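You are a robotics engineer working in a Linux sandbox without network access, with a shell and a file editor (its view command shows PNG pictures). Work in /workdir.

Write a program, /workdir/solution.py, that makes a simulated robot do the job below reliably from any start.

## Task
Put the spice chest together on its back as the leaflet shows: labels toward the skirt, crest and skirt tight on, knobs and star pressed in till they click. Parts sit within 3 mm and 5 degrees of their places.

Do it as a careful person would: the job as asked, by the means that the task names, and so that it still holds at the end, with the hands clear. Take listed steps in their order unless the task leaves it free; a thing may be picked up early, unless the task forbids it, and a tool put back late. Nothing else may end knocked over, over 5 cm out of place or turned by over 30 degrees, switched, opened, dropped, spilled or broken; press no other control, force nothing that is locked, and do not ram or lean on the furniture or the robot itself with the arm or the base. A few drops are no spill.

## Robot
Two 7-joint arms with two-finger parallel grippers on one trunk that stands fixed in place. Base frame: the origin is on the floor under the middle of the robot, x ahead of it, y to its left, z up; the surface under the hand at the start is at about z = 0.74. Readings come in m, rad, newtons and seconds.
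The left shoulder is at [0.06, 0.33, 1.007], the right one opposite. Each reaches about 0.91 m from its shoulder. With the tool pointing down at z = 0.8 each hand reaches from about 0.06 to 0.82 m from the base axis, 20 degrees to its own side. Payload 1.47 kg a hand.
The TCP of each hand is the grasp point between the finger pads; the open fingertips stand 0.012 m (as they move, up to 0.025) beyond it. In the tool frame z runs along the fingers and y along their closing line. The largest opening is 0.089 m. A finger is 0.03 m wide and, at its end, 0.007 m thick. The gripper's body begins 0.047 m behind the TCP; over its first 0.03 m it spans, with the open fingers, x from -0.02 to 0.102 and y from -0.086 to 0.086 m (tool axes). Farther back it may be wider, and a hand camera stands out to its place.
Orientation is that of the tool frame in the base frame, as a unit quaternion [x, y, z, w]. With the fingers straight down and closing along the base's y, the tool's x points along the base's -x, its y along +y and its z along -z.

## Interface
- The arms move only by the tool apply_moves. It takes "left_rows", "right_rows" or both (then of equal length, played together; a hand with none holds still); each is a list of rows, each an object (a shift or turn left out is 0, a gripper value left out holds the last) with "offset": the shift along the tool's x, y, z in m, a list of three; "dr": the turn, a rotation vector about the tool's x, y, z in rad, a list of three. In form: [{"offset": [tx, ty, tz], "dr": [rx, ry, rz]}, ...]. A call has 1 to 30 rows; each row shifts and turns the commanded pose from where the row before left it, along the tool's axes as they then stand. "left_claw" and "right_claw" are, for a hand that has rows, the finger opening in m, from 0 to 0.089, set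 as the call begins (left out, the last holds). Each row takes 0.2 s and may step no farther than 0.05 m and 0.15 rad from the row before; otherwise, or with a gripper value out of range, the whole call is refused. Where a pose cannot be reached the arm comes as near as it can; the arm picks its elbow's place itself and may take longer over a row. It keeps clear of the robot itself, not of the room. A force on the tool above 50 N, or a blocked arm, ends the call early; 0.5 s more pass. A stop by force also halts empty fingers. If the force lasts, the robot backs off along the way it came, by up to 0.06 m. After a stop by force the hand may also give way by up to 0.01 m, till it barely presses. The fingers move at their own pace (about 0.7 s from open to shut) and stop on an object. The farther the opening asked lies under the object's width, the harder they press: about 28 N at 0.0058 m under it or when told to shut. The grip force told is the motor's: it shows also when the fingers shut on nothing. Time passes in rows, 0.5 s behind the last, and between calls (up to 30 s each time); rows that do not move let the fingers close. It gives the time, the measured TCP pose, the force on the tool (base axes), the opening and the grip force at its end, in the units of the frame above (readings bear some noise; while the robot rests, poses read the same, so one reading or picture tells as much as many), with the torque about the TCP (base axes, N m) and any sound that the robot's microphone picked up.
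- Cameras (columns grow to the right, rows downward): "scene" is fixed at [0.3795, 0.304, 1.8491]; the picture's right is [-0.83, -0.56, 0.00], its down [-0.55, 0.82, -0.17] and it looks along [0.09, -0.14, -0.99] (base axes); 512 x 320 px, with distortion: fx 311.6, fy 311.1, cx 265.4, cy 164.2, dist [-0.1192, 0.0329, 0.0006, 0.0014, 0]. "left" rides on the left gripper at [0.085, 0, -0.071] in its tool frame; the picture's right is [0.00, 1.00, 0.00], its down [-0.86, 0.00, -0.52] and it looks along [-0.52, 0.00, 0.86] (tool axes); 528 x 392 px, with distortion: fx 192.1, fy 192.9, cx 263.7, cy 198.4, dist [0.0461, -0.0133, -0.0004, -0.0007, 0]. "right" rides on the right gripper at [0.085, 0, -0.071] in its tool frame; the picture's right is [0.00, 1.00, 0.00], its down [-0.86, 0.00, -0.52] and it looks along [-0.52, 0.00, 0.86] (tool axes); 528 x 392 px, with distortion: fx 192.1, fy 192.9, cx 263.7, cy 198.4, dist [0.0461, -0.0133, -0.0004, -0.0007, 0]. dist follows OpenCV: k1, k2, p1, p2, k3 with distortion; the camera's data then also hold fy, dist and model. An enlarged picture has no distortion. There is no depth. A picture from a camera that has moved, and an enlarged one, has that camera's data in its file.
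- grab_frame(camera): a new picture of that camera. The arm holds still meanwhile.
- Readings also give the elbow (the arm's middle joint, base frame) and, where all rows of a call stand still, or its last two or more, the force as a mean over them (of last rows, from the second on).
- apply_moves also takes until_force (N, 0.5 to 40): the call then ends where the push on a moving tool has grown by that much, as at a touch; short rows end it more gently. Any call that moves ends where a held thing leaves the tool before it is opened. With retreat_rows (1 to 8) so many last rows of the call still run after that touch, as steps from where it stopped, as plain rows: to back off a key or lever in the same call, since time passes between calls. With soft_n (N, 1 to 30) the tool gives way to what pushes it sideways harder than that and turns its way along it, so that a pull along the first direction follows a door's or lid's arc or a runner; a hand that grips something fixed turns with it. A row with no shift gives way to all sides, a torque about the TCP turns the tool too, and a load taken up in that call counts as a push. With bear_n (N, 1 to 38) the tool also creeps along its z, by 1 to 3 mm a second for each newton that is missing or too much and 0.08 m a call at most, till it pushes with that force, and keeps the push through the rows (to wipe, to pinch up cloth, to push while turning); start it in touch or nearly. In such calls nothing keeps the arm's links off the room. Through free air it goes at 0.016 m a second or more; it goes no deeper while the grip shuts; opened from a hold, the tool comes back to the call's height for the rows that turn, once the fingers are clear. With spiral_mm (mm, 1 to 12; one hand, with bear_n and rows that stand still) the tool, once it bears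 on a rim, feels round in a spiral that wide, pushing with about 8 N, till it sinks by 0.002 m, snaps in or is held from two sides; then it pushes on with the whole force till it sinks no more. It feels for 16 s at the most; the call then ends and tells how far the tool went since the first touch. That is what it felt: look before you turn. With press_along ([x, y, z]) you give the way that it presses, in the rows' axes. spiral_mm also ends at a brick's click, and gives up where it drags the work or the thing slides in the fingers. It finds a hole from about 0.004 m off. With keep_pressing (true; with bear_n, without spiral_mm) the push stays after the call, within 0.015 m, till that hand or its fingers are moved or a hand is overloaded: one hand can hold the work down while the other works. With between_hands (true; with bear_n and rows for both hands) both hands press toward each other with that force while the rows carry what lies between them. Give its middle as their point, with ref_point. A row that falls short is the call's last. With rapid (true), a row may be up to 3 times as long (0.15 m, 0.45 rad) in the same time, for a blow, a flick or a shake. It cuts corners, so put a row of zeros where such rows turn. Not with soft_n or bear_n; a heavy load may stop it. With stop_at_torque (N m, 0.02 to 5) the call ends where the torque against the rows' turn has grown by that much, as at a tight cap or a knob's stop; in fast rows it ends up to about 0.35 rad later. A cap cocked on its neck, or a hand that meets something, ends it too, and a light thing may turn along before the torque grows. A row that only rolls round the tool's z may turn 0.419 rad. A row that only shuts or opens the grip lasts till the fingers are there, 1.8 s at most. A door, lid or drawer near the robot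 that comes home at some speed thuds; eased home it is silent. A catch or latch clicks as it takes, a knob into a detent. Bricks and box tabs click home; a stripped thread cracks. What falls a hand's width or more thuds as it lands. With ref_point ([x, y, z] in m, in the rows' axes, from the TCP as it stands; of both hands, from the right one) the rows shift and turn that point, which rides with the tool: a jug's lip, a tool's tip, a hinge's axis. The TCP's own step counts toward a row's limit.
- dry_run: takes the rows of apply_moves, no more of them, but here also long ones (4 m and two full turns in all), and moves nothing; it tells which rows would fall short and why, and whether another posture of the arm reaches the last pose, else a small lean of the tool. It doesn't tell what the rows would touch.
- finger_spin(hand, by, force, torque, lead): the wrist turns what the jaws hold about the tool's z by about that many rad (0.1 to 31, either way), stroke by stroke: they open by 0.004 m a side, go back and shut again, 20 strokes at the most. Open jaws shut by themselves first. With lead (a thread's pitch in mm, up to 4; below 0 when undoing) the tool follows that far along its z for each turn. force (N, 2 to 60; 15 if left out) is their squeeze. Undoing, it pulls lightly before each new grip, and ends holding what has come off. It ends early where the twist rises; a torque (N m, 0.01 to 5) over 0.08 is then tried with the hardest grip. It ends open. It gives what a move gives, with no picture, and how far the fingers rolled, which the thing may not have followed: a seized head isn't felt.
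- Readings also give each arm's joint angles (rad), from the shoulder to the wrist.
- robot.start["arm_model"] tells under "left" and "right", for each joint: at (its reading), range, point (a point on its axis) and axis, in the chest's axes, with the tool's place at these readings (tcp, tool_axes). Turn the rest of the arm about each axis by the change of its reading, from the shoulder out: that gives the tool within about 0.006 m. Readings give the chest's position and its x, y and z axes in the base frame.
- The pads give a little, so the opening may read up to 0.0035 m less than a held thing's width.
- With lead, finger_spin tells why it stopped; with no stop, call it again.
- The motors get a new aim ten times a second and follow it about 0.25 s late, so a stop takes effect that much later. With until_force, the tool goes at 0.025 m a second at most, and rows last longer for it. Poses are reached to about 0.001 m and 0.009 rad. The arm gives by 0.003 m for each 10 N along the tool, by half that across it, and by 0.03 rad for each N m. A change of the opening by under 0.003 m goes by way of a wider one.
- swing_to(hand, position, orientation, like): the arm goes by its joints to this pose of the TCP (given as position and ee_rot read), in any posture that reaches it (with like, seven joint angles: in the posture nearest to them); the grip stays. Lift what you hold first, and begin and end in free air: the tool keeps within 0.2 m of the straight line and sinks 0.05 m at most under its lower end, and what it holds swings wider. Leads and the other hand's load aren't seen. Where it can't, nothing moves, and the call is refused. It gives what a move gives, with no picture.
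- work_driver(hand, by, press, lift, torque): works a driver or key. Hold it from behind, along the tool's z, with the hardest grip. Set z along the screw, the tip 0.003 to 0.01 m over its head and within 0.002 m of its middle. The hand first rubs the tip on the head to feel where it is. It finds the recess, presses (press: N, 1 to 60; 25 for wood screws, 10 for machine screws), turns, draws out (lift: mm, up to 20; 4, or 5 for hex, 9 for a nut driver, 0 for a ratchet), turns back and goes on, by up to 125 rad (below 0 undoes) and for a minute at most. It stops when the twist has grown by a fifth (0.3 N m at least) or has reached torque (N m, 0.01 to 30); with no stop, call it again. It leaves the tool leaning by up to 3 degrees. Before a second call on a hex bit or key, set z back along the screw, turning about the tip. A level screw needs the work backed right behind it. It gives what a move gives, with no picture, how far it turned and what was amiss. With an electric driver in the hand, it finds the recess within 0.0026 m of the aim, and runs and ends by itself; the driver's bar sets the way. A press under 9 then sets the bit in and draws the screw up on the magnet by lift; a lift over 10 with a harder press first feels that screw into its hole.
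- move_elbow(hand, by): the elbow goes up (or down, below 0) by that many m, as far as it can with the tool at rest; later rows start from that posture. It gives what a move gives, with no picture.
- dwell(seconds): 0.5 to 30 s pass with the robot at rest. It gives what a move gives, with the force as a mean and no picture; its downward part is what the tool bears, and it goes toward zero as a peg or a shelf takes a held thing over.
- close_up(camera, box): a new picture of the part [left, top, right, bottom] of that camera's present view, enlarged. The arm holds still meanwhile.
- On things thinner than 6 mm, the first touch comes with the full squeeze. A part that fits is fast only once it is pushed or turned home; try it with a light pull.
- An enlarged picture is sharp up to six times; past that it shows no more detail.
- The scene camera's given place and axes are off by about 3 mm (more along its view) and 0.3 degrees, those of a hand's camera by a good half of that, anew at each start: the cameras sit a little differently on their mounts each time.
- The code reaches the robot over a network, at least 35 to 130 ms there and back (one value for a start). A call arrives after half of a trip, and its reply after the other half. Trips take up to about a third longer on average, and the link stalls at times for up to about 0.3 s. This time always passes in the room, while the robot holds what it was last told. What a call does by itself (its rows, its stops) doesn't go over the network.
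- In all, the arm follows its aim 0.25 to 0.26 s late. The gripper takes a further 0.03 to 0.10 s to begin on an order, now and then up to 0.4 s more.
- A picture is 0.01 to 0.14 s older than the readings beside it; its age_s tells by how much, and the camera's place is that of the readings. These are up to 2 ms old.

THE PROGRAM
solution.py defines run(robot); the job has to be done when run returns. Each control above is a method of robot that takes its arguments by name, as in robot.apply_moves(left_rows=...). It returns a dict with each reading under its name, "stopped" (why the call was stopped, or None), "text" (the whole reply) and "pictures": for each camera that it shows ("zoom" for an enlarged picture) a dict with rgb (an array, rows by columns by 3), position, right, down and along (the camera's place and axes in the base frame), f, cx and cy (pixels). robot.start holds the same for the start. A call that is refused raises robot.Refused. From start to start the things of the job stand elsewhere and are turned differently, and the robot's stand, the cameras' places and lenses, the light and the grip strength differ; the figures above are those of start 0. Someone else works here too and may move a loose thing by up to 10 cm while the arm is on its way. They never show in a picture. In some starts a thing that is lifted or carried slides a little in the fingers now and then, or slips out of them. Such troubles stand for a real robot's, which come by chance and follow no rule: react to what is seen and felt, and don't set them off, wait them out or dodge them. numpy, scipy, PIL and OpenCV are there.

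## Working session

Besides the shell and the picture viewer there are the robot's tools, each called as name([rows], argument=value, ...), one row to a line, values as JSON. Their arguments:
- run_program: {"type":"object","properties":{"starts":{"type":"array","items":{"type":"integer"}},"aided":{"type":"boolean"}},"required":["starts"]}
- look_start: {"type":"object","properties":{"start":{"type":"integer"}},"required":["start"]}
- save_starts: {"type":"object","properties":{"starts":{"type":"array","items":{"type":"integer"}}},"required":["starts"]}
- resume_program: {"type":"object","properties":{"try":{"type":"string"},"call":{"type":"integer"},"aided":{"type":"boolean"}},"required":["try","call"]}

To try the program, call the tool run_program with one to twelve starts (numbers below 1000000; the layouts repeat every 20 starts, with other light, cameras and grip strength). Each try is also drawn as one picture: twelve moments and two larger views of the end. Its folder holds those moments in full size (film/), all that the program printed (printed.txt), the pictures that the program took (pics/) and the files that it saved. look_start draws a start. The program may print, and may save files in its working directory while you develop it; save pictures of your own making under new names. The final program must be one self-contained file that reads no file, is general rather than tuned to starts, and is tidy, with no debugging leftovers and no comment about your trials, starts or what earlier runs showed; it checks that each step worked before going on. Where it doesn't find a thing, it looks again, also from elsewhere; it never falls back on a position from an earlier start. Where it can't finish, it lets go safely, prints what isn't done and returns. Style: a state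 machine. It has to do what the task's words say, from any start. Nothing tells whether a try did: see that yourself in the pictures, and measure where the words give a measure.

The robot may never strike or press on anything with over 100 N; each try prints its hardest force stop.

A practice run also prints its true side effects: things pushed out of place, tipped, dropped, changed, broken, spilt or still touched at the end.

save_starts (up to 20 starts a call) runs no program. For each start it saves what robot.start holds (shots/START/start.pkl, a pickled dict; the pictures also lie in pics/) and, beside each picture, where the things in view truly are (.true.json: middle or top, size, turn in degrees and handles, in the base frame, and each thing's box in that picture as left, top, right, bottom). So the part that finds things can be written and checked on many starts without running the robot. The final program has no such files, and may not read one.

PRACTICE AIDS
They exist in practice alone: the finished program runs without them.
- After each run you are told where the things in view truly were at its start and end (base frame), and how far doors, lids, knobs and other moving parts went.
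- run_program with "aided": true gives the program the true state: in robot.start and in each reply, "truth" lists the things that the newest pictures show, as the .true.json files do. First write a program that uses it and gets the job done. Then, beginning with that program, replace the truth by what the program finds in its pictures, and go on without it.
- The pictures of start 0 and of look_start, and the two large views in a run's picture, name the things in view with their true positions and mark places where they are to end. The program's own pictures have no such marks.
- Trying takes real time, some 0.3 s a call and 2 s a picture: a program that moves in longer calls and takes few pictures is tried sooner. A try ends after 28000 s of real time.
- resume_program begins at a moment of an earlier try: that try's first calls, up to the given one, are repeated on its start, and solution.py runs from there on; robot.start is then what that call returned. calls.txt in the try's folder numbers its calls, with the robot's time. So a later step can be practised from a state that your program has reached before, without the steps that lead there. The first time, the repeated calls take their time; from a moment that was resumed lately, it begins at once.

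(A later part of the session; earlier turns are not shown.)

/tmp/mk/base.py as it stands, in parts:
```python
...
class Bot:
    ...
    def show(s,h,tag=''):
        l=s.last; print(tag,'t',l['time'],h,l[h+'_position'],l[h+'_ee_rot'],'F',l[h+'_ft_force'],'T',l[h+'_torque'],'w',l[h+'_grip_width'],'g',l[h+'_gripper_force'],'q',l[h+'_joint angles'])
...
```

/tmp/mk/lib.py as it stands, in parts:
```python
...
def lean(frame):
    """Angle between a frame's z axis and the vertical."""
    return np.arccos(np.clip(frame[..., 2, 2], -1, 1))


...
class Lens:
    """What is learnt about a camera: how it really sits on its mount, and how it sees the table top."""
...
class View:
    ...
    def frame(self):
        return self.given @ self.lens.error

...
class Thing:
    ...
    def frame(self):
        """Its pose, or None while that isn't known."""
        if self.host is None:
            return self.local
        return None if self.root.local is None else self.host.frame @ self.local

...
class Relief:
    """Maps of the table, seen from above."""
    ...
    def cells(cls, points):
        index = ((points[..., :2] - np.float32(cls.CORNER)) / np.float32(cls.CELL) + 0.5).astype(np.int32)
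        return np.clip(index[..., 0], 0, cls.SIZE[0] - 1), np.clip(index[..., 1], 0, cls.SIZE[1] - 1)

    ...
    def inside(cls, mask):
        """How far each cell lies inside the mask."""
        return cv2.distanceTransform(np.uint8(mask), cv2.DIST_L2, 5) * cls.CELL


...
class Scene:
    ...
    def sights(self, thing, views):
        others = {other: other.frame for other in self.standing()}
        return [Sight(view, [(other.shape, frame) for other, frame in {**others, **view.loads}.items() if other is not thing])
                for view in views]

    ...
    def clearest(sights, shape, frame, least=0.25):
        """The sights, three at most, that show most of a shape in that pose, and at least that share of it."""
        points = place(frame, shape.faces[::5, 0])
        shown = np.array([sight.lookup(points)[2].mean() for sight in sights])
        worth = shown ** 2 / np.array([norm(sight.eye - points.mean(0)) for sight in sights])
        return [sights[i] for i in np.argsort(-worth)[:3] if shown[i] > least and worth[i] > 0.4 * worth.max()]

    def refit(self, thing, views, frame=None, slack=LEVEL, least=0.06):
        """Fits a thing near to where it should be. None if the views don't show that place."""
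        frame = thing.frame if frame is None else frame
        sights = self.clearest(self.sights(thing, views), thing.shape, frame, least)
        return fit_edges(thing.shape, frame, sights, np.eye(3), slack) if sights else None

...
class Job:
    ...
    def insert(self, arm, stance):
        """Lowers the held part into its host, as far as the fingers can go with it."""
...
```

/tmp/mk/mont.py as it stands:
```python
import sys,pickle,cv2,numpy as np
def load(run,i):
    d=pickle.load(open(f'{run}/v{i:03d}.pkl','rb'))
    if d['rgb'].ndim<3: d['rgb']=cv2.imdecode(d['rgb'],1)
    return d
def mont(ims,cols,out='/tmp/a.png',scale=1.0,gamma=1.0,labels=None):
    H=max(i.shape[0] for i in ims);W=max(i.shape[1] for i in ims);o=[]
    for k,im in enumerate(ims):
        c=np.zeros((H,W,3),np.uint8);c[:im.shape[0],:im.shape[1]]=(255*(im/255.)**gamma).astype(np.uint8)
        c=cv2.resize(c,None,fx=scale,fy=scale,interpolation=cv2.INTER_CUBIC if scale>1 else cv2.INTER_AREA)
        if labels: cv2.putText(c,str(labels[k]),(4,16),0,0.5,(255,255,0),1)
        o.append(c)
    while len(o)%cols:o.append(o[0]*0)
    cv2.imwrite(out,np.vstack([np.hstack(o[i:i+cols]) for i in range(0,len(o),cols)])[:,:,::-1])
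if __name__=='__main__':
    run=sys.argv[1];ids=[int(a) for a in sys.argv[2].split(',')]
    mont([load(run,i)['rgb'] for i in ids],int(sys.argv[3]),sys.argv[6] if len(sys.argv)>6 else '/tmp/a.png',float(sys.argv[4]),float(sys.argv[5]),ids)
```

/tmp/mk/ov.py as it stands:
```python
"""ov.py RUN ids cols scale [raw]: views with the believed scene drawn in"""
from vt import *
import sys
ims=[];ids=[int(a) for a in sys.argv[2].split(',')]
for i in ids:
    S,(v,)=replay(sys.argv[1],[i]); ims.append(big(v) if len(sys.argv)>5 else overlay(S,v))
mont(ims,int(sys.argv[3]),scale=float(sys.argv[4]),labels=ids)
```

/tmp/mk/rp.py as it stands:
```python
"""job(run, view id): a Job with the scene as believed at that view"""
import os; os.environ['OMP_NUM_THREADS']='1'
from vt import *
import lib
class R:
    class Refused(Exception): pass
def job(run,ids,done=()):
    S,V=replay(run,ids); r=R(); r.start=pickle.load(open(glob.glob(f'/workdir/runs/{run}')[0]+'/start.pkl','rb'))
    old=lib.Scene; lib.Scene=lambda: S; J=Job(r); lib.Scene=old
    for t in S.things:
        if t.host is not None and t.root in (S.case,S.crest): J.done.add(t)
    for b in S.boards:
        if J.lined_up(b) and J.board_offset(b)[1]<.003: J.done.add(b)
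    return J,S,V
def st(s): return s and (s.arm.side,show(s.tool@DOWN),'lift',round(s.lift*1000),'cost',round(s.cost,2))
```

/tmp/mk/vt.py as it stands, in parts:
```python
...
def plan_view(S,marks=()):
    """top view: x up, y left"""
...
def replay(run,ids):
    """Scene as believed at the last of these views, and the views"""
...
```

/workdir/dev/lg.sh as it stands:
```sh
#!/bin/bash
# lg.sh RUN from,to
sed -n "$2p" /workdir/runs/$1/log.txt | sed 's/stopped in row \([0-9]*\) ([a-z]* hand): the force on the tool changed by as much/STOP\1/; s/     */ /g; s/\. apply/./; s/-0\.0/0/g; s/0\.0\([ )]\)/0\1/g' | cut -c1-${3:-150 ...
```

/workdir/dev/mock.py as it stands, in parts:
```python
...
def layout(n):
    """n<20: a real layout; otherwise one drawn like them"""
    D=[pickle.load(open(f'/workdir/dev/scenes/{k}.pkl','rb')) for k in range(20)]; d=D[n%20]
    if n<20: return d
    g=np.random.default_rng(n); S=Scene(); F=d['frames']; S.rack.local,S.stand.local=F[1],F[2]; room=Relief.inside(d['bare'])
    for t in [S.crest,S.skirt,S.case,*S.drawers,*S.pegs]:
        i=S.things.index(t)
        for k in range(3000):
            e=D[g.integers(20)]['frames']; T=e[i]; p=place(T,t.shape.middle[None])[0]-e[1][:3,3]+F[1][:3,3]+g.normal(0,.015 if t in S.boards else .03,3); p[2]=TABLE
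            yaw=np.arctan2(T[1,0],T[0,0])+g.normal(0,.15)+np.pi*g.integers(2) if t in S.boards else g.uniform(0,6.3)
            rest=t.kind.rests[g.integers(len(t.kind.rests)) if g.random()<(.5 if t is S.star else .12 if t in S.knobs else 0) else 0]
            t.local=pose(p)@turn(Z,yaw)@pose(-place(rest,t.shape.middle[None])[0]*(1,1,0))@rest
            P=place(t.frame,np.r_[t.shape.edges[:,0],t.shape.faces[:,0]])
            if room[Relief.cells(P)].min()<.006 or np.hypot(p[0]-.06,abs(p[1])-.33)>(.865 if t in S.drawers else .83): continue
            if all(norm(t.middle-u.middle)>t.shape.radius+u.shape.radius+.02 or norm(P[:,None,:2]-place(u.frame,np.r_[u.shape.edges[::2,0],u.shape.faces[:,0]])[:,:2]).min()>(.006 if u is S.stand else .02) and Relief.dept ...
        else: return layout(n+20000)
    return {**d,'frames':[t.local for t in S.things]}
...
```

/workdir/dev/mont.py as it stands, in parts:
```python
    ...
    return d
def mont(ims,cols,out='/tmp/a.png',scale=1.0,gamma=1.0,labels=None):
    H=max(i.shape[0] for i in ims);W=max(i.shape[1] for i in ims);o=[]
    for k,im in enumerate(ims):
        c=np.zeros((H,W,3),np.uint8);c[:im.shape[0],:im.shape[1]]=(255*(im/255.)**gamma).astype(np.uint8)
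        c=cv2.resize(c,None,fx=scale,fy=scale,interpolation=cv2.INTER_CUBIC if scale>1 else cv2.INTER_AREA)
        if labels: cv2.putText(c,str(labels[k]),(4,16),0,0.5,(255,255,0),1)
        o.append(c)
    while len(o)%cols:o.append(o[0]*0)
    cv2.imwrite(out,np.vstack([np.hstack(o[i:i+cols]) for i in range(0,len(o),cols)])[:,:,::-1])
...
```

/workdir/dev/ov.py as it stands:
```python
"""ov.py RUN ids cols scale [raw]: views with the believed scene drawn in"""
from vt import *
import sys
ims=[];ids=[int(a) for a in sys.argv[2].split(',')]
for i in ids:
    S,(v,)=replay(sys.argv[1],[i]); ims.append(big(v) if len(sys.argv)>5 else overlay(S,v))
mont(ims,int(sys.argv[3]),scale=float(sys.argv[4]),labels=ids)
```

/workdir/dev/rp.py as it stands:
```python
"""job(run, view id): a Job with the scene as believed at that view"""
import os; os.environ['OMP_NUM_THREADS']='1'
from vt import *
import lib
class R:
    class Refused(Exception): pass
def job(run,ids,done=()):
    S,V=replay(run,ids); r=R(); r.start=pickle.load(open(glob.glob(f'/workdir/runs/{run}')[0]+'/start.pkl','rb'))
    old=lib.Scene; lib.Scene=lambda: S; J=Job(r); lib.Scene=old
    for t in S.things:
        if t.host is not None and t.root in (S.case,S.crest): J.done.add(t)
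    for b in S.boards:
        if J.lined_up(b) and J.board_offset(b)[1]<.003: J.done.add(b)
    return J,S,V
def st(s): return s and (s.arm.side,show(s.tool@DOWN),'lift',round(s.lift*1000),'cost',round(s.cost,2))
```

```bash
cd /workdir; dev/lg.sh 024_start84 160,176 170; echo; dev/lg.sh 024_start84 413,440 150 | sed "s/\['stops so far[^]]*\]//"; cat dev/vt.py | head -70
```

```text
[ 335 c194] trk case v 54 ok 0.71 0.56 (0.3 -0.1 0.3 0 0 -0.1)
[ 335 c194] fit crest v 54 UNSEEN
[ 335 c194] fit skirt v 54 UNSEEN
[ 335 c194] fit brown drawer v 54 ok 0.75 0.85 (-0.6 -0.2 0.7 -0.3 0.2 -0.3)
[ 335 c194] APPROACH green drawer
[ 341 c198] trk green drawer v 55 ok 0.85 0.92 (-1.2 0.7 0.4 0 0 0.1)
[ 341 c198] GRIP green drawer l tool (470.5 549.2 811.0 90.1 0) lift 0.00 open 75.00 cost 0.13 table 
[ 344 c199] . l 9 STOP9  F (-1.1 -0.7 1.3) T (1.6 0.1 -0.3) w 75.30 off (0.2 0.1 13.1)
[ 345 c200] SETBACK green drawer : the fingers met something on the way
[ 345 c200] RECOVER green drawer
[ 346 c201] SEARCH green drawer
[ 352 c205] found knob (601.1 560.2 764.6 164.1 137.0)
[ 352 c205] fit green drawer v 57 UNSEEN
[ 352 c205] APPROACH green drawer
[ 357 c208] trk green drawer v 58 ok 0.83 0.79 (0.4 -0.7 0.1 0 0 -0.1)
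[ 357 c208] GRIP green drawer l tool (469.6 550.9 811.2 -90.1 0) lift 0.00 open 75.00 cost 0.13 table 
[ 360 c209] . l 9   F (0.1 -1.2 0.2) T (0.2 -0.2 0.3) w 75.30 off (-0.3 0 0.3)

[ 701 c416] . swing r 0   F (-0.1 0.3 0.8) T (-0.2 0 -0.1) w 44.80 off (-67.7 -823.9 199.2)
[ 703 c418] . swing r 0   F (-0.4 -0.6 0) T (0.4 0 -0.1) w 44.80 off (-175.7 -955.7 218.9)
[ 706 c420] . swing r 0   F (0.6 -0.3 0.3) T (0.1 0.2 -0.1) w 44.80 off (-235.2 -651.1 219.3)
[ 706 c421] found knob (818.0 -316.8 740 0.1 0)
[ 706 c421] fit knob v 119 BAD 0.34 -0.78 (-1.5 -0.4 1.1 0.2 -0.2 -0.2)
[ 706 c421] APPROACH knob
[ 714 c422] . swing r 0   F (-0.4 -0.2 -0.1) T (0.4 -0.1 0) w 44.80 off (-0.2 -0.7 45.5)
[ 715 c423] . r 2   F (0 0.2 -0.8) T (0.1 -0.1 -0.1) w 34.20 off (0.8 -0.3 45.8)
[ 715 c424] trk knob v 120 ok 0.92 0.95 (-1.5 0.4 0 0 0 -0.1)
[ 715 c424] GRIP knob r tool (803.0 -316.4 775.5 0 15.0) lift 0.00 open 34.10 cost 0.33 table 
[ 718 c425] . r 11   F (0.6 0.4 -0.1) T (-0.1 -0.1 0) w 34.20 off (0.9 0.2 0.4)
[ 719 c426] . r 1   F (0 -0.3 0.3) T (0.3 0 0.2) w 19.30 off (0.9 0.2 0.4)
[ 720 c427] . r 3   F (0.3 0.5 0.2) T (0.2 -0.2 0.2) w 19.30 off (-0.1 1.1 22.0)
[ 720 c427] CARRY knob
[ 722 c428] . r 3   F (0.1 -0.3 -0.1) T (0.1 0.2 -0.3) w 19.30 off (212.5 -493.0 42.9)
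[ 728 c429] . r 22   F (1.0 0.8 -0.2) T (0.2 -0.1 -0.1) w 19.30 off (-0.2 -0.5 42.9)
[ 730 c430] . r 2   F (0.5 -0.4 0) T (-0.1 0.1 0.2) w 19.30 off (-0.1 -0.6 36.9)
[ 730 c431] hand knob v 121 ok 0.92 0.85 (1.1 -0.3 0.5 0 -0.6 0) lean 0.58
[ 730 c432] trk case v 122 ok 0.70 0.72 (-0.3 -0.1 0.2 0 0 -0.1)
[ 730 c432] fit crest v 122 ok 0.84 0.87 (0.2 -0.5 0 0 0 0)
[ 730 c432] fit skirt v 122 UNSEEN
[ 730 c432] PLACE knob r tool (590.3 176.9 843.0 29.7 14.3) lift 2.10 open 26.10 cost 0.09 green drawer GOAL
[ 733 c433] . r 7   F (-0.3 0.4 0.1) T (0 0.3 -0.1) w 19.30 off (0.1 -0.1 10.5)
[ 734 c434] . r 5   F (0.1 0.5 -0.3) T (0.1 0.1 0.1) w 19.30 off (-0.7 -0.7 2.2)
[ 734 c435] fit case v 123 ok 0.72 0.54 (0 -0.1 0.1 0 0 0.1)
[ 735 c436] . r 1   F (0.4 0 -0.8) T (0 0.2 0.1) w 26.40 off (0.4 0.1 2.9)
[ 736 c437] . r 2   F (-0.1 0.4 -1.6) T (0.3 0 -0.1) w 26.40 off (-1.2 -0.5 51.4)
[ 736 c438] trk case v 124 ok 0.69 0.66 (-0.1 -0.2 0.1 0 0 0.2)
from lib import *
import pickle,time,glob,cv2
from mont import load,mont
from shots import start,truth,div
HB={}
def hand_body(w):
    k=round(w,3)
    if k not in HB: HB[k]=Body(finger_solids(k)+palm_solids())
    return HB[k]
def views_of(run,ids,lens):
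    V=[]
    for i in ids:
        d=load(run,i); s=d['state']; rb=[(hand_body(s[h+'_grip_width']),pose(s[h+'_position'],Rotation.from_quat(s[h+'_ee_rot']).as_matrix())) for h in ('left','right')]
        v=View(d,lens[d['cam']]); v.hands=rb; v.truth=d.get('truth'); v.id=i; v.cam=d['cam']; V.append(v)
    return V
def draw(im,view,shape,frame,others=(),col=(255,0,0),k=1):
    p=Sight(view,list(others)).edge_profiles(shape,frame,.002)
    if p is None: return im
    uv,ins=view.project(p.points)
    for (u,v),o in zip(uv,p.outline): cv2.circle(im,(int((u*k+(k-1)/2)*16),int((v*k+(k-1)/2)*16)),14,col if o else (0,255,255),-1,cv2.LINE_AA,4)
    return im
def big(view,k=1,gamma=0.7):
    im=(255*(view.rgb/255.)**gamma).astype(np.uint8)
    return cv2.resize(im,None,fx=k,fy=k,interpolation=cv2.INTER_CUBIC)
PAINT=np.array([(90,140,190),(20,20,20),(220,160,80),(255,0,0),(255,255,0),(0,200,0),(0,0,255),(255,240,200),(120,60,20),(255,255,255),(255,0,255)],np.uint8)
def classes(view):
    a=AGREEMENT[view.bins()][...,:-1]; c=a.argmax(-1); c[a.max(-1)<0.2]=len(PAINT)-1; return PAINT[c]
def learn(lens,V):
    for h in lens:
        for tol in (0.15,0.08,0.05):
            lens[h].table=np.median(np.concatenate([v.table_tones(lens[h].table,tol) for v in V if v.cam==h]),0)
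CREST=[(0,55.5),(5,55),(10,53.7),(20,49),(40,35),(50,29),(60,25),(68,24),(80,26.3),(102.6,31.2)]
SKIRT=[(0,32.7),(5,31.3),(15,24.5),(20,22),(27,21),(40,22.3),(60,26.5),(80,32),(92,34.3),(102.6,35)]
def true_pose(t):
    n=t['name']; T=shift(t['centre'][0],t['centre'][1],TABLE)@turn(Z,t['yaw']*DEG)
    if 'divider' in n: T=raised(T,.008)
    if 'crest' in n: T=T@shift(y=-.0228)
    if 'skirt' in n: T=T@shift(y=-.0125)
    return T

def run_dir(n): return {0:'/workdir/runs/013_start0',14:'/workdir/runs/008_start14'}.get(n,f'/workdir/runs/014_start{n}')
def survey(run):
    import os
    lens={'left':Lens(),'right':Lens()}; V=views_of(run,range(1,11),lens)
    f=run+'/lens.pkl'
    if os.path.exists(f):
        for h,(e,t) in pickle.load(open(f,'rb')).items(): lens[h].error,lens[h].table=e,t
    else:
        for h in lens: calibrate(lens[h],[v for v in V if v.cam==h])
        pickle.dump({h:(l.error,l.table) for h,l in lens.items()},open(f,'wb'))
    return V,lens
def show(T): return np.r_[T[:3,3]*1000,np.arctan2(T[1,0],T[0,0])/DEG,lean(T)/DEG].round(1).tolist()

def plan_view(S,marks=()):
    """top view: x up, y left"""
    H=S.heights(); im=np.full(H.shape+(3,),40,np.uint8); im[S.bare]=(110,130,150)
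    im[...,0]=np.where(S.unknown>TABLE+.01,np.clip(60+(S.unknown-TABLE)*600,0,255),im[...,0])
    m=H>TABLE; im[m]=cv2.applyColorMap(np.uint8(np.clip((H-TABLE)/.09*255,0,255)),cv2.COLORMAP_JET)[m][:,::-1]
    for sh in ((.06,.33),(.06,-.33)):
        r,c=Relief.cells(np.array(sh)); cv2.circle(im,(int(c),int(r)),360,(255,255,255),1)
    for p in marks:
        r,c=Relief.cells(np.array(p)); cv2.circle(im,(int(c),int(r)),3,(255,0,255),-1)
    return np.ascontiguousarray(im[60:500,130:790][::-1,::-1])

def replay(run,ids):
    """Scene as believed at the last of these views, and the views"""
    run=glob.glob(f'/workdir/runs/{run}')[0] if not run.startswith('/') else run
    S=Scene(); d=pickle.load(open(run+'/scene1.pkl','rb')); S.bare,S.unknown=d['bare'],d['unknown']; S.off_table=Relief.inside(Relief.inside(~S.bare)>.03)
    V=[]
    for i in ids:
```

```bash
cd /workdir/dev; sed -n 70,100p vt.py; cat > /tmp/t20.py <<'E'
import sys; sys.path.insert(0,'/workdir/dev')
from rp import *
ims=[]
for run in sorted(glob.glob('/workdir/runs/024_start*')):
    S,V=replay(run,[12]); im=plan_view(S); cv2.putText(im,run[-2:],(5,25),0,.9,(255,255,0),2); ims.append(cv2.resize(im,None,fx=.7,fy=.7,interpolation=cv2.INTER_AREA))
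cv2.imwrite('/tmp/a.png',np.vstack([np.hstack(ims[i:i+3]) for i in range(0,12,3)])[...,::-1])
E
python /tmp/t20.py
```

```text
    for i in ids:
        d=load(run,i); v=View(d,Lens(*d['lens'])); s=d['state']; v.id=i; v.truth=d['truth']
        v.tools={h:pose(s[h+'_position'],Rotation.from_quat(s[h+'_ee_rot']).as_matrix()) for h in('left','right')}; v.tool=v.tools[d['cam']]
        v.hands=[(Hand.at(s[h+'_grip_width']),v.tools[h]) for h in('left','right')]; V.append(v)
        v.loads={t:l for t,(l,h,held) in zip(S.things,d['things']) if held}
    for t,(l,h,held) in zip(S.things,d['things']): t.put(l,None if h is None else S.things[h]); t.held=held
    return S,V
def overlay(S,v,k=1,only=None,gamma=.7):
    im=big(v,k,gamma)
    for t in only or [t for t in S.things if t.host is None and t.frame is not None]:
        p=S.sights(t,[v])[0].edge_profiles(t.shape,t.frame,.002)
        if p is not None:
            for (u,w),o in zip(v.project(p.points)[0],p.outline): cv2.circle(im,(int((u*k+(k-1)/2)*16),int((w*k+(k-1)/2)*16)),12,(255,0,0) if o else (0,255,255),-1,cv2.LINE_AA,4)
    return im
```

View /tmp/a.png

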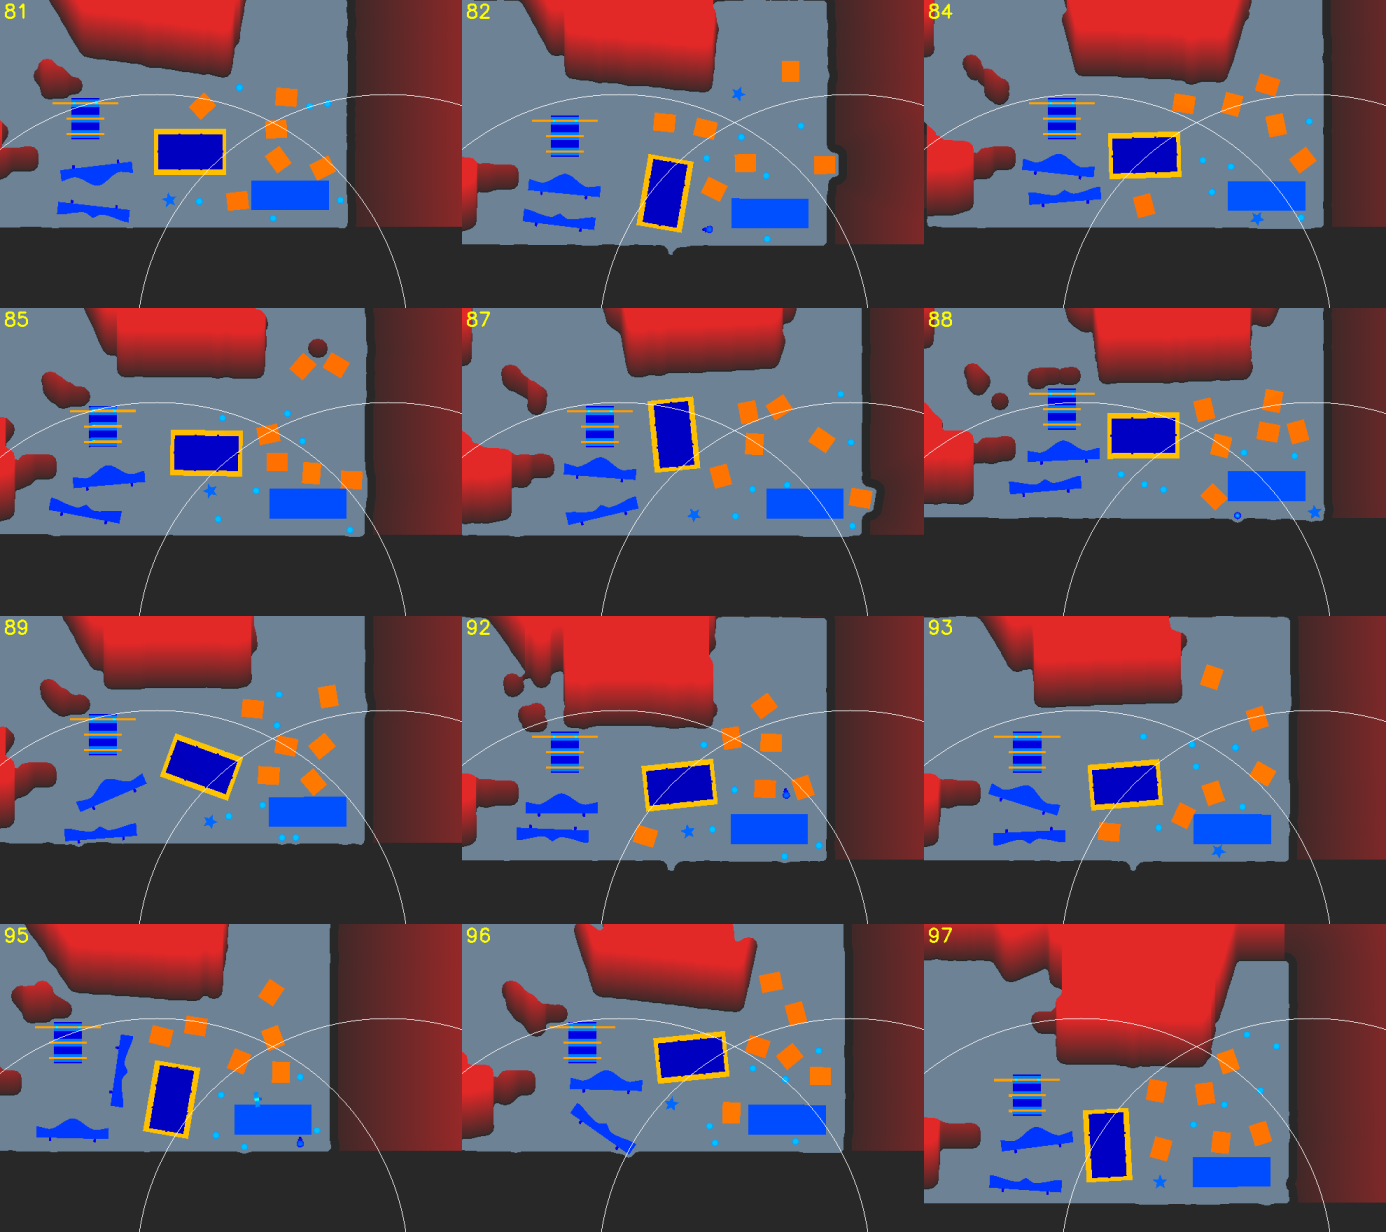

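```bash
cd /workdir/dev; cat > /tmp/t21.py <<'E'
import sys; sys.path.insert(0,'/workdir/dev')
from rp import *
out=[]
for run in sorted(glob.glob('/workdir/runs/02[234]_start*')):
    try: S,V=replay(run,range(1,13))
    except Exception as e: print(run,e); continue
    L={v.id:v.lens for v in V}
    d=[load(run,i) for i in range(1,40)]
    lens={c:Lens(*[x for x in d[11:] if x['cam']==c][0]['lens']) for c in('left','right') if any(x['cam']==c for x in d[11:])}
    if len(lens)<2:
        n=len(glob.glob(run+'/v*.pkl'))
        for i in range(40,n):
            x=load(run,i)
            if x['cam'] not in lens: lens[x['cam']]=Lens(*x['lens']); break
    if len(lens)<2: continue
    V=V[:11]
    for v,x in zip(V,d): v.lens=lens[x['cam']]
    r=[]
    for t in S.pegs:
        if t.frame is None: r.append('--'); continue
        f=S.refit(t,V,least=.25)
        r.append(f'{f.outline:.2f}/{f.colour:.2f}'+'T'*(lean(t.frame)>.2) if f else 'uns')
    print(run[-11:],*r,flush=True)
E
python /tmp/t21.py
```

```text
Traceback (most recent call last):
  File "/tmp/t21.py", line 8, in <module>
    d=[load(run,i) for i in range(1,40)]
       ~~~~^^^^^^^
  File "/workdir/dev/mont.py", line 3, in load
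    d=pickle.load(open(f'{run}/v{i:03d}.pkl','rb'))
                  ~~~~^^^^^^^^^^^^^^^^^^^^^^^^^^^^
FileNotFoundError: [Errno 2] No such file or directory: '/workdir/runs/022_start40/v026.pkl'
```

```bash
cd /workdir; dev/lg.sh 024_start93 253,270 170; echo; dev/lg.sh 024_start95 368,390 170; grep -h "hand star" runs/0{19,22,23,24}_start*/log.txt | cut -c13-110; cd dev; python ov.py 024_start93 77,78,79,121 2 1.3
```

```text
[ 482 c283] APPROACH star
[ 493 c287] trk star v 77 ok 0.85 0.56 (-0.2 0.3 -0.1 0 0 -0.3)
[ 493 c287] GRIP star l tool (377.3 -63.9 774.1 -1.0 0) lift 0.00 open 59.18 cost 1.04 table 
[ 496 c288] . l 8   F (0.3 0.3 0.3) T (-0.5 0 0) w 58.60 off (-0.6 -1.1 0)
[ 497 c289] . l 1   F (0.9 -0.1 -0.3) T (-0.3 0.1 -0.2) w 38.90 off (-0.7 -0.9 -0.2)
[ 498 c290] CARRY star
[ 509 c295] hand star v 78 BAD 0.41 0.42 (0 0.2 -0.3 0.1 -0.4 -0.4) lean 0.34
[ 509 c296] trk crest v 79 ok 0.71 0.90 (0.8 -0.8 0 0 0 0.3)
[ 509 c296] PLACE star l tool (446.6 232.8 782.5 -161.5 0) lift 0.00 open 44.90 cost 0.12 crest GOAL
[ 512 c297] . l 7   F (0.1 -0.1 -0.1) T (0.3 -0.4 0.2) w 38.90 off (-0.2 0.5 10.6)
[ 514 c298] . l 7   F (-0.3 -0.9 3.2) T (0.2 -0.1 0.3) w 38.90 off (0.2 0.2 0)
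[ 514 c299] fit crest v 80 ok 0.67 0.89 (0.1 1.1 0 0 0 -0.1)
[ 516 c300] . l 1  ['heard: snap'] F (-0.4 0.3 -1.5) T (0 0.1 0.1) w 44.40 off (0 0.3 -1.0)
[ 516 c302] trk crest v 81 ok 0.68 0.91 (0.6 1.2 0 0 0 -0.1)
[ 516 c302] APPROACH knob
[ 521 c306] trk knob v 82 ok 0.82 0.92 (0.5 1.6 0.1 0 0 -0.2)
[ 521 c306] GRIP knob l tool (444.8 110 776.7 -122.9 0) lift 0.00 open 34.10 cost 0.12 table 
[ 524 c307] . l 9   F (0 0.7 -0.6) T (-0.4 -0.5 0) w 33.40 off (-0.6 0.4 -0.5)

[ 602 c386] . l 4   F (-0.1 0.1 -0.2) T (0.4 -0.2 0.1) w 0.10 off (641.2 243.1 872.6)
[ 604 c387] . l 11 STOP8 ['heard: snap'] F (0 0.4 0.6) T (-0.2 -0.1 -0.4) w 0.10 off (641.7 242.7 862.5)
[ 606 c390] trk case v 111 ok 0.74 0.84 (0.5 0.1 0.2 0 0 0.1)
[ 606 c390] fit crest v 111 ok 0.88 0.81 (-0.2 0.1 0 0 0 0)
[ 606 c390] fit skirt v 111 UNSEEN
[ 606 c390] APPROACH knob
[ 612 c393] trk knob v 112 ok 0.92 0.95 (-1.5 0 0.1 0 0.3 0.1)
[ 612 c393] GRIP knob l tool (410.7 -77.8 771.0 -179.1 27.0) lift 0.00 open 34.10 cost 0.88 table 
[ 616 c394] . l 10   F (-0.4 0.1 0.5) T (-0.2 0.1 -0.3) w 33.90 off (0.6 -0.4 0.4)
[ 616 c395] . l 1   F (-0.7 0.4 0.2) T (0 0.2 0) w 19.20 off (0.6 -0.4 0.3)
[ 618 c396] CARRY knob
[ 622 c398] . l 22 stopped in row 11 (left hand): the held thing left the tool; the comma ['heard: thud, thud'] F (0.9 1.1 -0.3) T (-1.7 1.2 0.6) w 0.30 off (-50.1 -195.1
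[ 622 c398] SETBACK knob : the left arm was stopped: stopped in row 11 (left hand): the held thing left the tool; the commanded pose is now the measured one
[ 622 c398] RECOVER knob
[ 624 c400] SETBACK knob : it has slipped out of the fingers
[ 624 c400] SEARCH knob
[ 633 c405] found knob None
[ 633 c405] fit knob v 114 BAD 0.29 -0.92 (-0.4 0.3 1.3 0.3 -0.3 0)
[ 633 c405] fit knob v 114 BAD 0.31 -0.93 (0.6 0 0.8 0.4 0 0)
[ 633 c405] cpu search 6.24
[ 633 c405] SURVEY knob
[ 678 c429] found knob None
[ 678 c429] fit knob v 125 BAD 0.35 -0.98 (0.9 0.8 6.3 -0.2 0.2 -0.1)
   hand star v 13 ok 0.84 0.65 (-0.7 -0.4 0.6 -0.1 0.1 -0.3) lean 0.18
    hand star v 86 ok 0.84 0.70 (-0.5 -0.3 0.7 0.1 0.3 0.7) lean 0.30
    hand star v 77 ok 0.86 0.63 (-0.0 -0.2 0.4 -0.1 -0.1 -0.2) lean 0.24
    hand star v 96 ok 0.86 0.76 (0.1 0.3 0.2 0.1 -0.5 -0.1) lean 0.51
    hand star v 78 ok 0.88 0.80 (-0.1 -0.3 -0.1 0.0 -0.1 0.2) lean 0.15
    hand star v 82 ok 0.82 0.88 (0.4 -0.3 0.1 -0.0 0.2 -0.0) lean 0.44
    hand star v 87 ok 0.88 0.77 (0.4 0.5 0.4 -0.1 -0.3 0.1) lean 0.30
    hand star v 81 ok 0.69 0.76 (-0.2 0.3 0.9 -0.2 -0.3 0.8) lean 0.45
   hand star v 13 ok 0.80 0.59 (-1.2 0.3 -0.3 0.1 0.4 0.4) lean 0.37
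    hand star v 82 ok 0.86 0.78 (-0.1 -0.0 0.8 -0.1 -0.0 0.2) lean 0.21
   hand star v 13 ok 0.81 0.78 (0.8 0.4 0.2 0.1 -0.2 -0.3) lean 0.09
    hand star v 101 ok 0.85 0.73 (-0.1 -0.1 0.9 -0.1 0.1 0.0) lean 0.26
    hand star v 109 ok 0.85 0.70 (-0.7 -0.4 0.2 -0.1 0.2 -0.2) lean 28.16
    hand star v 112 ok 0.81 0.79 (0.3 -0.2 1.2 -0.3 0.1 -0.3) lean 0.24
    hand star v 85 ok 0.88 0.80 (-0.1 -0.4 0.2 0.1 0.5 0.2) lean 0.65
   hand star v 13 ok 0.84 0.53 (-0.6 -0.2 -0.2 -0.0 -0.1 -0.2) lean 0.13
   hand star v 13 ok 0.88 0.56 (0.8 0.6 -0.2 0.0 -0.1 -0.2) lean 0.04
    hand star v 85 ok 0.85 0.75 (0.4 0.1 -0.4 0.1 -0.2 -0.3) lean 0.32
    hand star v 83 ok 0.83 0.81 (0.0 -0.1 0.5 0.1 0.2 0.1) lean 0.37
    hand star v 75 ok 0.84 0.61 (0.2 -0.4 0.6 -0.0 0.2 -0.1) lean 0.30
   hand star v 13 ok 0.83 0.51 (-0.4 -0.2 0.1 0.1 0.3 0.2) lean 0.30
    hand star v 83 ok 0.91 0.83 (0.0 -0.3 0.5 -0.1 0.1 -0.1) lean 0.20
    hand star v 112 ok 0.85 0.58 (1.1 0.8 2.9 -0.1 -0.2 -0.1) lean 28.22
    hand star v 115 ok 0.84 0.78 (-1.3 0.8 -1.1 -0.0 -0.3 -0.5) lean 0.24
    hand star v 79 ok 0.87 0.77 (-0.2 -0.4 0.0 -0.1 0.0 -0.2) lean 0.12
    hand star v 90 ok 0.85 0.71 (0.9 0.3 0.4 0.0 -0.1 -0.1) lean 0.10
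    hand star v 83 ok 0.84 0.73 (0.8 0.6 0.1 0.1 0.0 -0.3) lean 0.14
    hand star v 89 ok 0.88 0.76 (0.5 0.5 0.4 0.1 -0.3 -0.3) lean 0.29
    hand star v 81 ok 0.87 0.83 (-0.5 0.0 0.3 -0.1 0.4 -0.3) lean 0.27
    hand star v 83 ok 0.73 0.78 (0.2 -0.4 1.1 0.1 0.1 -0.8) lean 0.15
    hand star v 79 ok 0.85 0.82 (1.7 0.5 0.8 0.0 0.1 -0.4) lean 0.18
   hand star v 13 ok 0.85 0.63 (-0.4 -0.5 -0.4 0.0 -0.1 -0.0) lean 0.38
    hand star v 84 ok 0.86 0.73 (1.1 0.7 1.1 -0.2 -0.4 0.4) lean 0.39
   hand star v 16 ok 0.87 0.60 (-0.3 -0.5 -0.1 -0.0 -0.1 -0.2) lean 0.09
    hand star v 105 ok 0.87 0.73 (-0.5 -0.5 0.5 0.1 0.2 0.3) lean 0.47
    hand star v 104 ok 0.80 0.84 (-0.0 0.1 0.5 0.4 0.2 -0.7) lean 0.62
    hand star v 76 ok 0.88 0.80 (0.3 -0.1 -0.1 -0.1 -0.1 -0.4) lean 0.31
    hand star v 40 ok 0.84 0.48 (-0.4 -0.1 -0.6 -0.0 -0.3 -0.1) lean 0.04
    hand star v 81 ok 0.85 0.71 (0.1 0.5 0.7 -0.2 0.5 0.3) lean 0.36
    hand star v 78 BAD 0.41 0.42 (0.0 0.2 -0.3 0.1 -0.4 -0.4) lean 0.34
    hand star v 81 BAD 0.49 0.54 (-1.6 0.3 0.9 -0.2 0.8 -0.1) lean 91.00
    hand star v 84 ok 0.89 0.73 (0.5 0.1 0.0 -0.2 0.1 0.0) lean 0.40
   hand star v 17 ok 0.84 0.71 (-0.5 -0.6 0.7 -0.3 -0.1 -0.3) lean 28.50
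    hand star v 85 ok 0.90 0.85 (-0.3 -0.5 -0.4 0.0 -0.0 0.0) lean 0.16
    hand star v 52 ok 0.85 0.68 (-1.0 -0.1 -0.4 -0.1 0.0 -0.2) lean 0.48
    hand star v 93 ok 0.88 0.71 (0.1 -0.4 0.6 -0.0 -0.0 -0.2) lean 0.12
```

View /tmp/a.png

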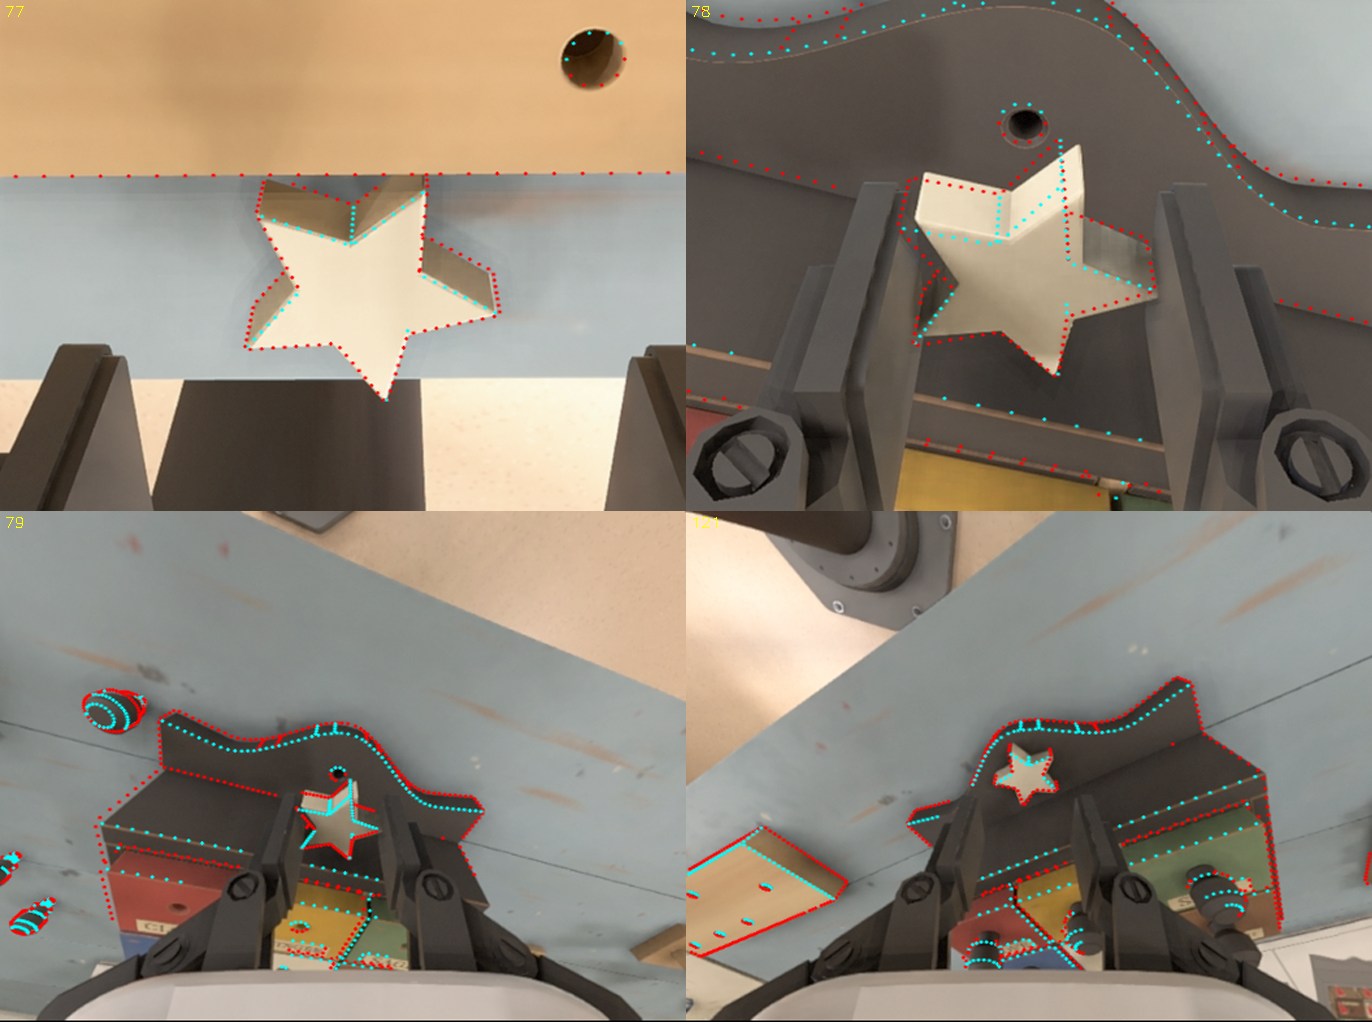

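```bash
cd /workdir; sed -n 379p runs/024_start95/log.txt; grep -h "hand .* BAD" runs/0{22,23,24}_start*/log.txt | cut -c13-110; cd dev; python ov.py 024_start95 112,113,114,111 2 1.3; sed -i 's/d=\[load(run,i) for i in range(1,40)\]/d=[load(run,i) for i in range(1,min(40,len(glob.glob(run+"\/v*.pkl"))))]/' /tmp/t21.py; python /tmp/t21.py
```

```text
[ 622 c398]     . apply l 22 stopped in row 11 (left hand): the held thing left the tool; the comma ['heard: thud, thud'] F (0.9 1.1 -0.3) T (-1.7 1.2 0.6) w 0.30 off (-50.1 -195.1 46.3)
    hand red drawer v 65 BAD 0.40 0.75 (-0.1 1.5 -21.8 -0.1 0.1 -0.4) lean 0.26
    hand cream drawer v 75 BAD 0.38 0.66 (-2.1 -0.4 -21.2 0.5 -0.1 0.5) lean 0.77
    hand red drawer v 46 BAD 0.34 0.70 (-1.1 0.3 -1.3 0.2 0.1 0.1) lean 0.15
    hand crest v 47 BAD 0.42 0.74 (-2.9 -0.0 -0.7 -0.1 16.1 0.8) lean 16.06
    hand star v 78 BAD 0.41 0.42 (0.0 0.2 -0.3 0.1 -0.4 -0.4) lean 0.34
    hand star v 81 BAD 0.49 0.54 (-1.6 0.3 0.9 -0.2 0.8 -0.1) lean 91.00Traceback (most recent call last):
  File "/tmp/t21.py", line 22, in <module>
    r.append(f'{f.outline:.2f}/{f.colour:.2f}'+'T'*(lean(t.frame)>.2) if f else 'uns')
                                               ~~~^^~~~~~~~~~~~~~~~~~
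TypeError: can't multiply sequence by non-int of type 'numpy.bool'
```

View /tmp/a.png

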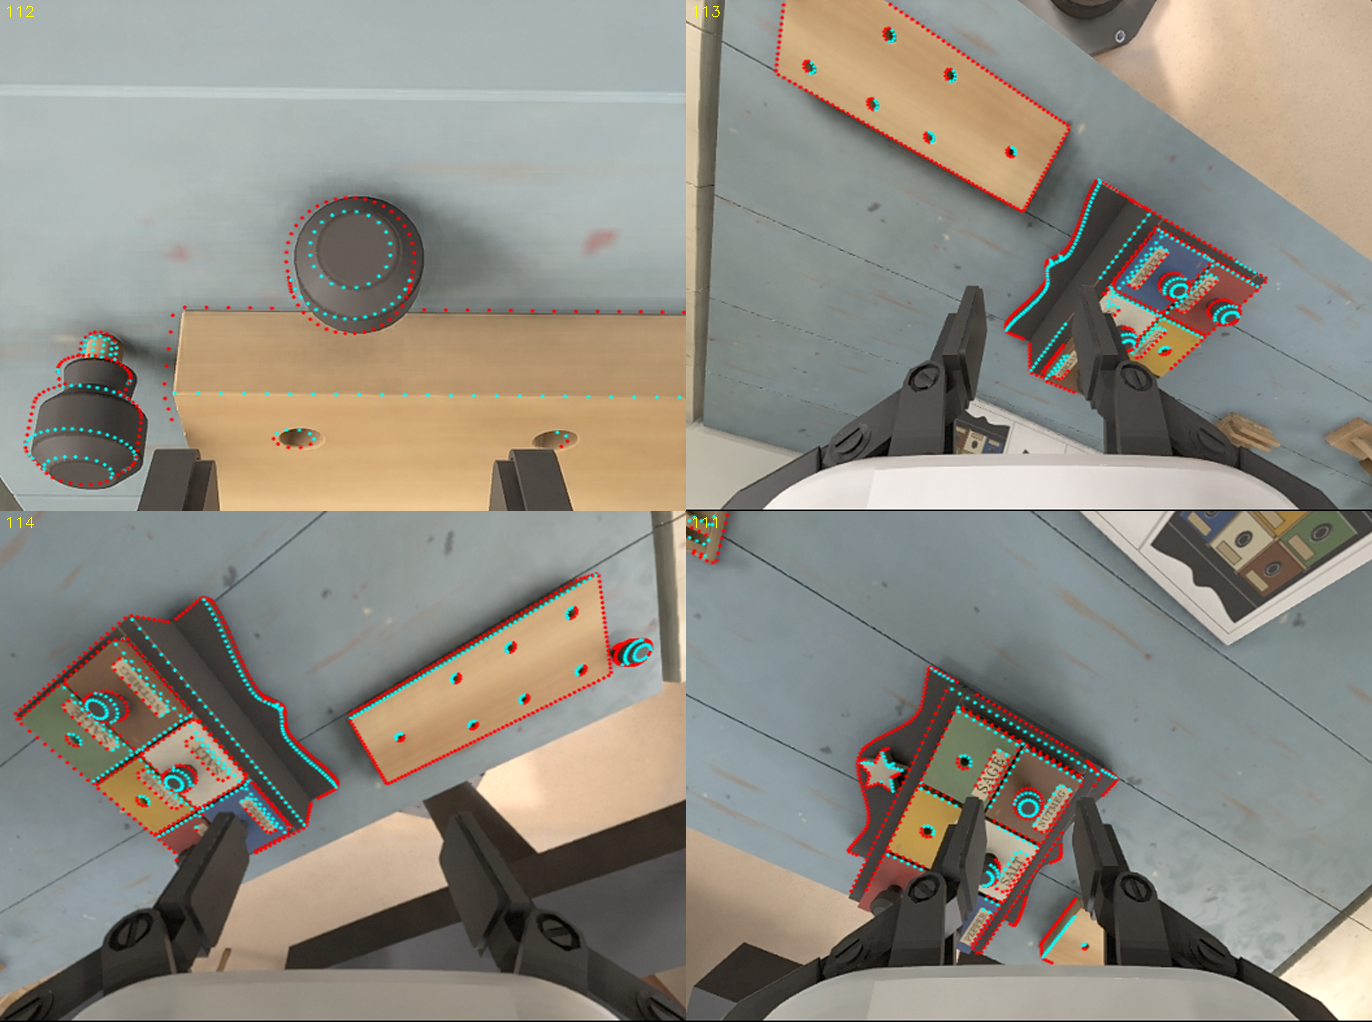

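```bash
cd /workdir/dev; sed -i "s/'T'\*(lean(t.frame)>.2)/'T'*int(lean(t.frame)>.2)/" /tmp/t21.py; python /tmp/t21.py; cat > /tmp/t22.py <<'E'
import sys; sys.path.insert(0,'/workdir/dev')
from rp import *
for ids,nxt in(([56,57],58),([94,95],96)):
    S,V=replay('024_start84',ids+[nxt]); V=V[:-1]
    for t in S.knobs:
        if t.frame is not None and t.frame[1,3]>.5:
            f=S.refit(t,V,least=.25); print(show(t.frame),f.outline,f.colour,len(S.clearest(S.sights(t,V),t.shape,t.frame)),Relief.inside(~S.bare)[Relief.cells(t.middle)])
E
python /tmp/t22.py
```

```text
022_start43 0.81/0.89 0.78/0.69 0.88/0.67 0.85/0.74 0.87/0.85 0.86/0.86 0.91/0.79
022_start47 0.77/0.74 0.78/0.60 0.72/0.78 0.84/0.60 0.82/0.70 0.76/0.85 0.81/0.83
022_start49 0.73/0.86 0.80/0.68 0.84/0.70 0.84/0.79 0.90/0.74 0.83/0.96 0.88/0.97
022_start51 0.72/0.95 0.75/0.52T 0.76/0.73 0.77/0.81 0.80/0.75 0.75/0.90 0.81/0.94
022_start53 0.87/0.87 0.86/0.81 0.85/0.88 0.86/0.92 0.90/0.90 0.90/0.90 0.90/0.91
23_start134 0.84/0.92 0.84/0.69 0.83/0.76 0.85/0.82 0.88/0.82 0.88/0.88 0.91/0.88
023_start60 0.75/0.93 0.80/0.63T 0.85/0.61 0.83/0.79 0.86/0.75 0.83/0.90 0.88/0.97
023_start63 0.82/0.84 0.86/0.67 0.84/0.89 0.87/0.81 0.91/0.76 0.92/0.75 0.90/0.95
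023_start65 0.76/0.86 0.86/0.87 0.83/0.82 0.82/0.85 0.87/0.83 0.87/0.90 0.89/0.92
023_start66 0.78/0.93 0.79/0.69 0.75/0.84T 0.81/0.71 0.81/0.86 0.87/0.75 0.86/0.89
023_start68 0.76/0.88 0.75/0.66T 0.89/0.69 0.88/0.82 0.89/0.81 0.90/0.84 0.88/0.89
023_start70 0.82/0.69 0.76/0.53T 0.86/0.79 0.89/0.74 0.85/0.82 0.85/0.84 0.86/0.84
023_start71 0.85/0.92 0.76/0.58T 0.78/0.69 0.81/0.89 0.84/0.87 0.83/0.96 0.87/0.91
023_start72 0.79/0.86 0.66/0.55 0.69/0.73T 0.72/0.65 0.81/0.80 0.84/0.91 0.86/0.89
023_start75 0.79/0.84T 0.83/0.43T 0.85/0.57 0.87/0.51 0.83/0.69 0.86/0.71 0.86/0.72
023_start78 0.80/0.88 0.78/0.74 0.81/0.80 0.84/0.77 0.81/0.91 0.87/0.80 0.89/0.85
023_start79 0.79/0.90 0.85/0.56 0.78/0.76T 0.88/0.79 0.88/0.79 0.89/0.93 0.90/0.93
024_start81 0.80/0.83 0.83/0.59 0.87/0.52 0.81/0.74 0.81/0.84 0.82/0.83 0.89/0.85
024_start82 0.87/0.88 0.80/0.80T 0.88/0.79 0.90/0.85 0.90/0.87 0.90/0.93 0.90/0.93
024_start84 0.80/0.86 -- 0.85/0.63 0.83/0.73 0.88/0.73 0.89/0.78 0.86/0.96
024_start85 0.82/0.82 0.81/0.70 0.85/0.84 0.87/0.84 0.86/0.85 0.89/0.89 0.90/0.90
024_start87 0.73/0.80 0.77/0.29 0.70/0.71 0.72/0.76 0.81/0.55 0.78/0.68 0.76/0.77
024_start88 0.73/0.88 0.70/0.55T 0.75/0.45 0.77/0.56 0.80/0.69 0.86/0.82 0.86/0.84
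024_start89 0.70/0.89 0.77/0.72 0.85/0.77 0.87/0.73 0.84/0.83 0.83/0.96 0.84/0.96
024_start92 0.77/0.87 0.85/0.45 0.87/0.44 0.77/0.78T 0.87/0.69 0.90/0.80 0.89/0.92
024_start93 0.79/0.89 0.82/0.79 0.81/0.86 0.81/0.89 0.85/0.86 0.87/0.82 0.86/0.88
024_start95 0.84/0.90T 0.83/0.74T 0.86/0.82 0.86/0.87 0.88/0.83 0.88/0.85 0.89/0.88
024_start96 0.80/0.85 0.80/0.60 0.87/0.74 0.85/0.86 0.89/0.77 0.86/0.86 0.88/0.82
024_start97 0.77/0.70 -- 0.84/0.22 0.80/0.67 0.83/0.71 0.84/0.85 0.85/0.97
[601.1, 560.2, 764.6, 164.1, 137.0] 0.7185455941898613 0.39406447131945316 1 0.028
[679.8, 697.6, 744.3, -40.4, 72.0] 0.754347389319354 0.7995279042219638 1 0.0
```

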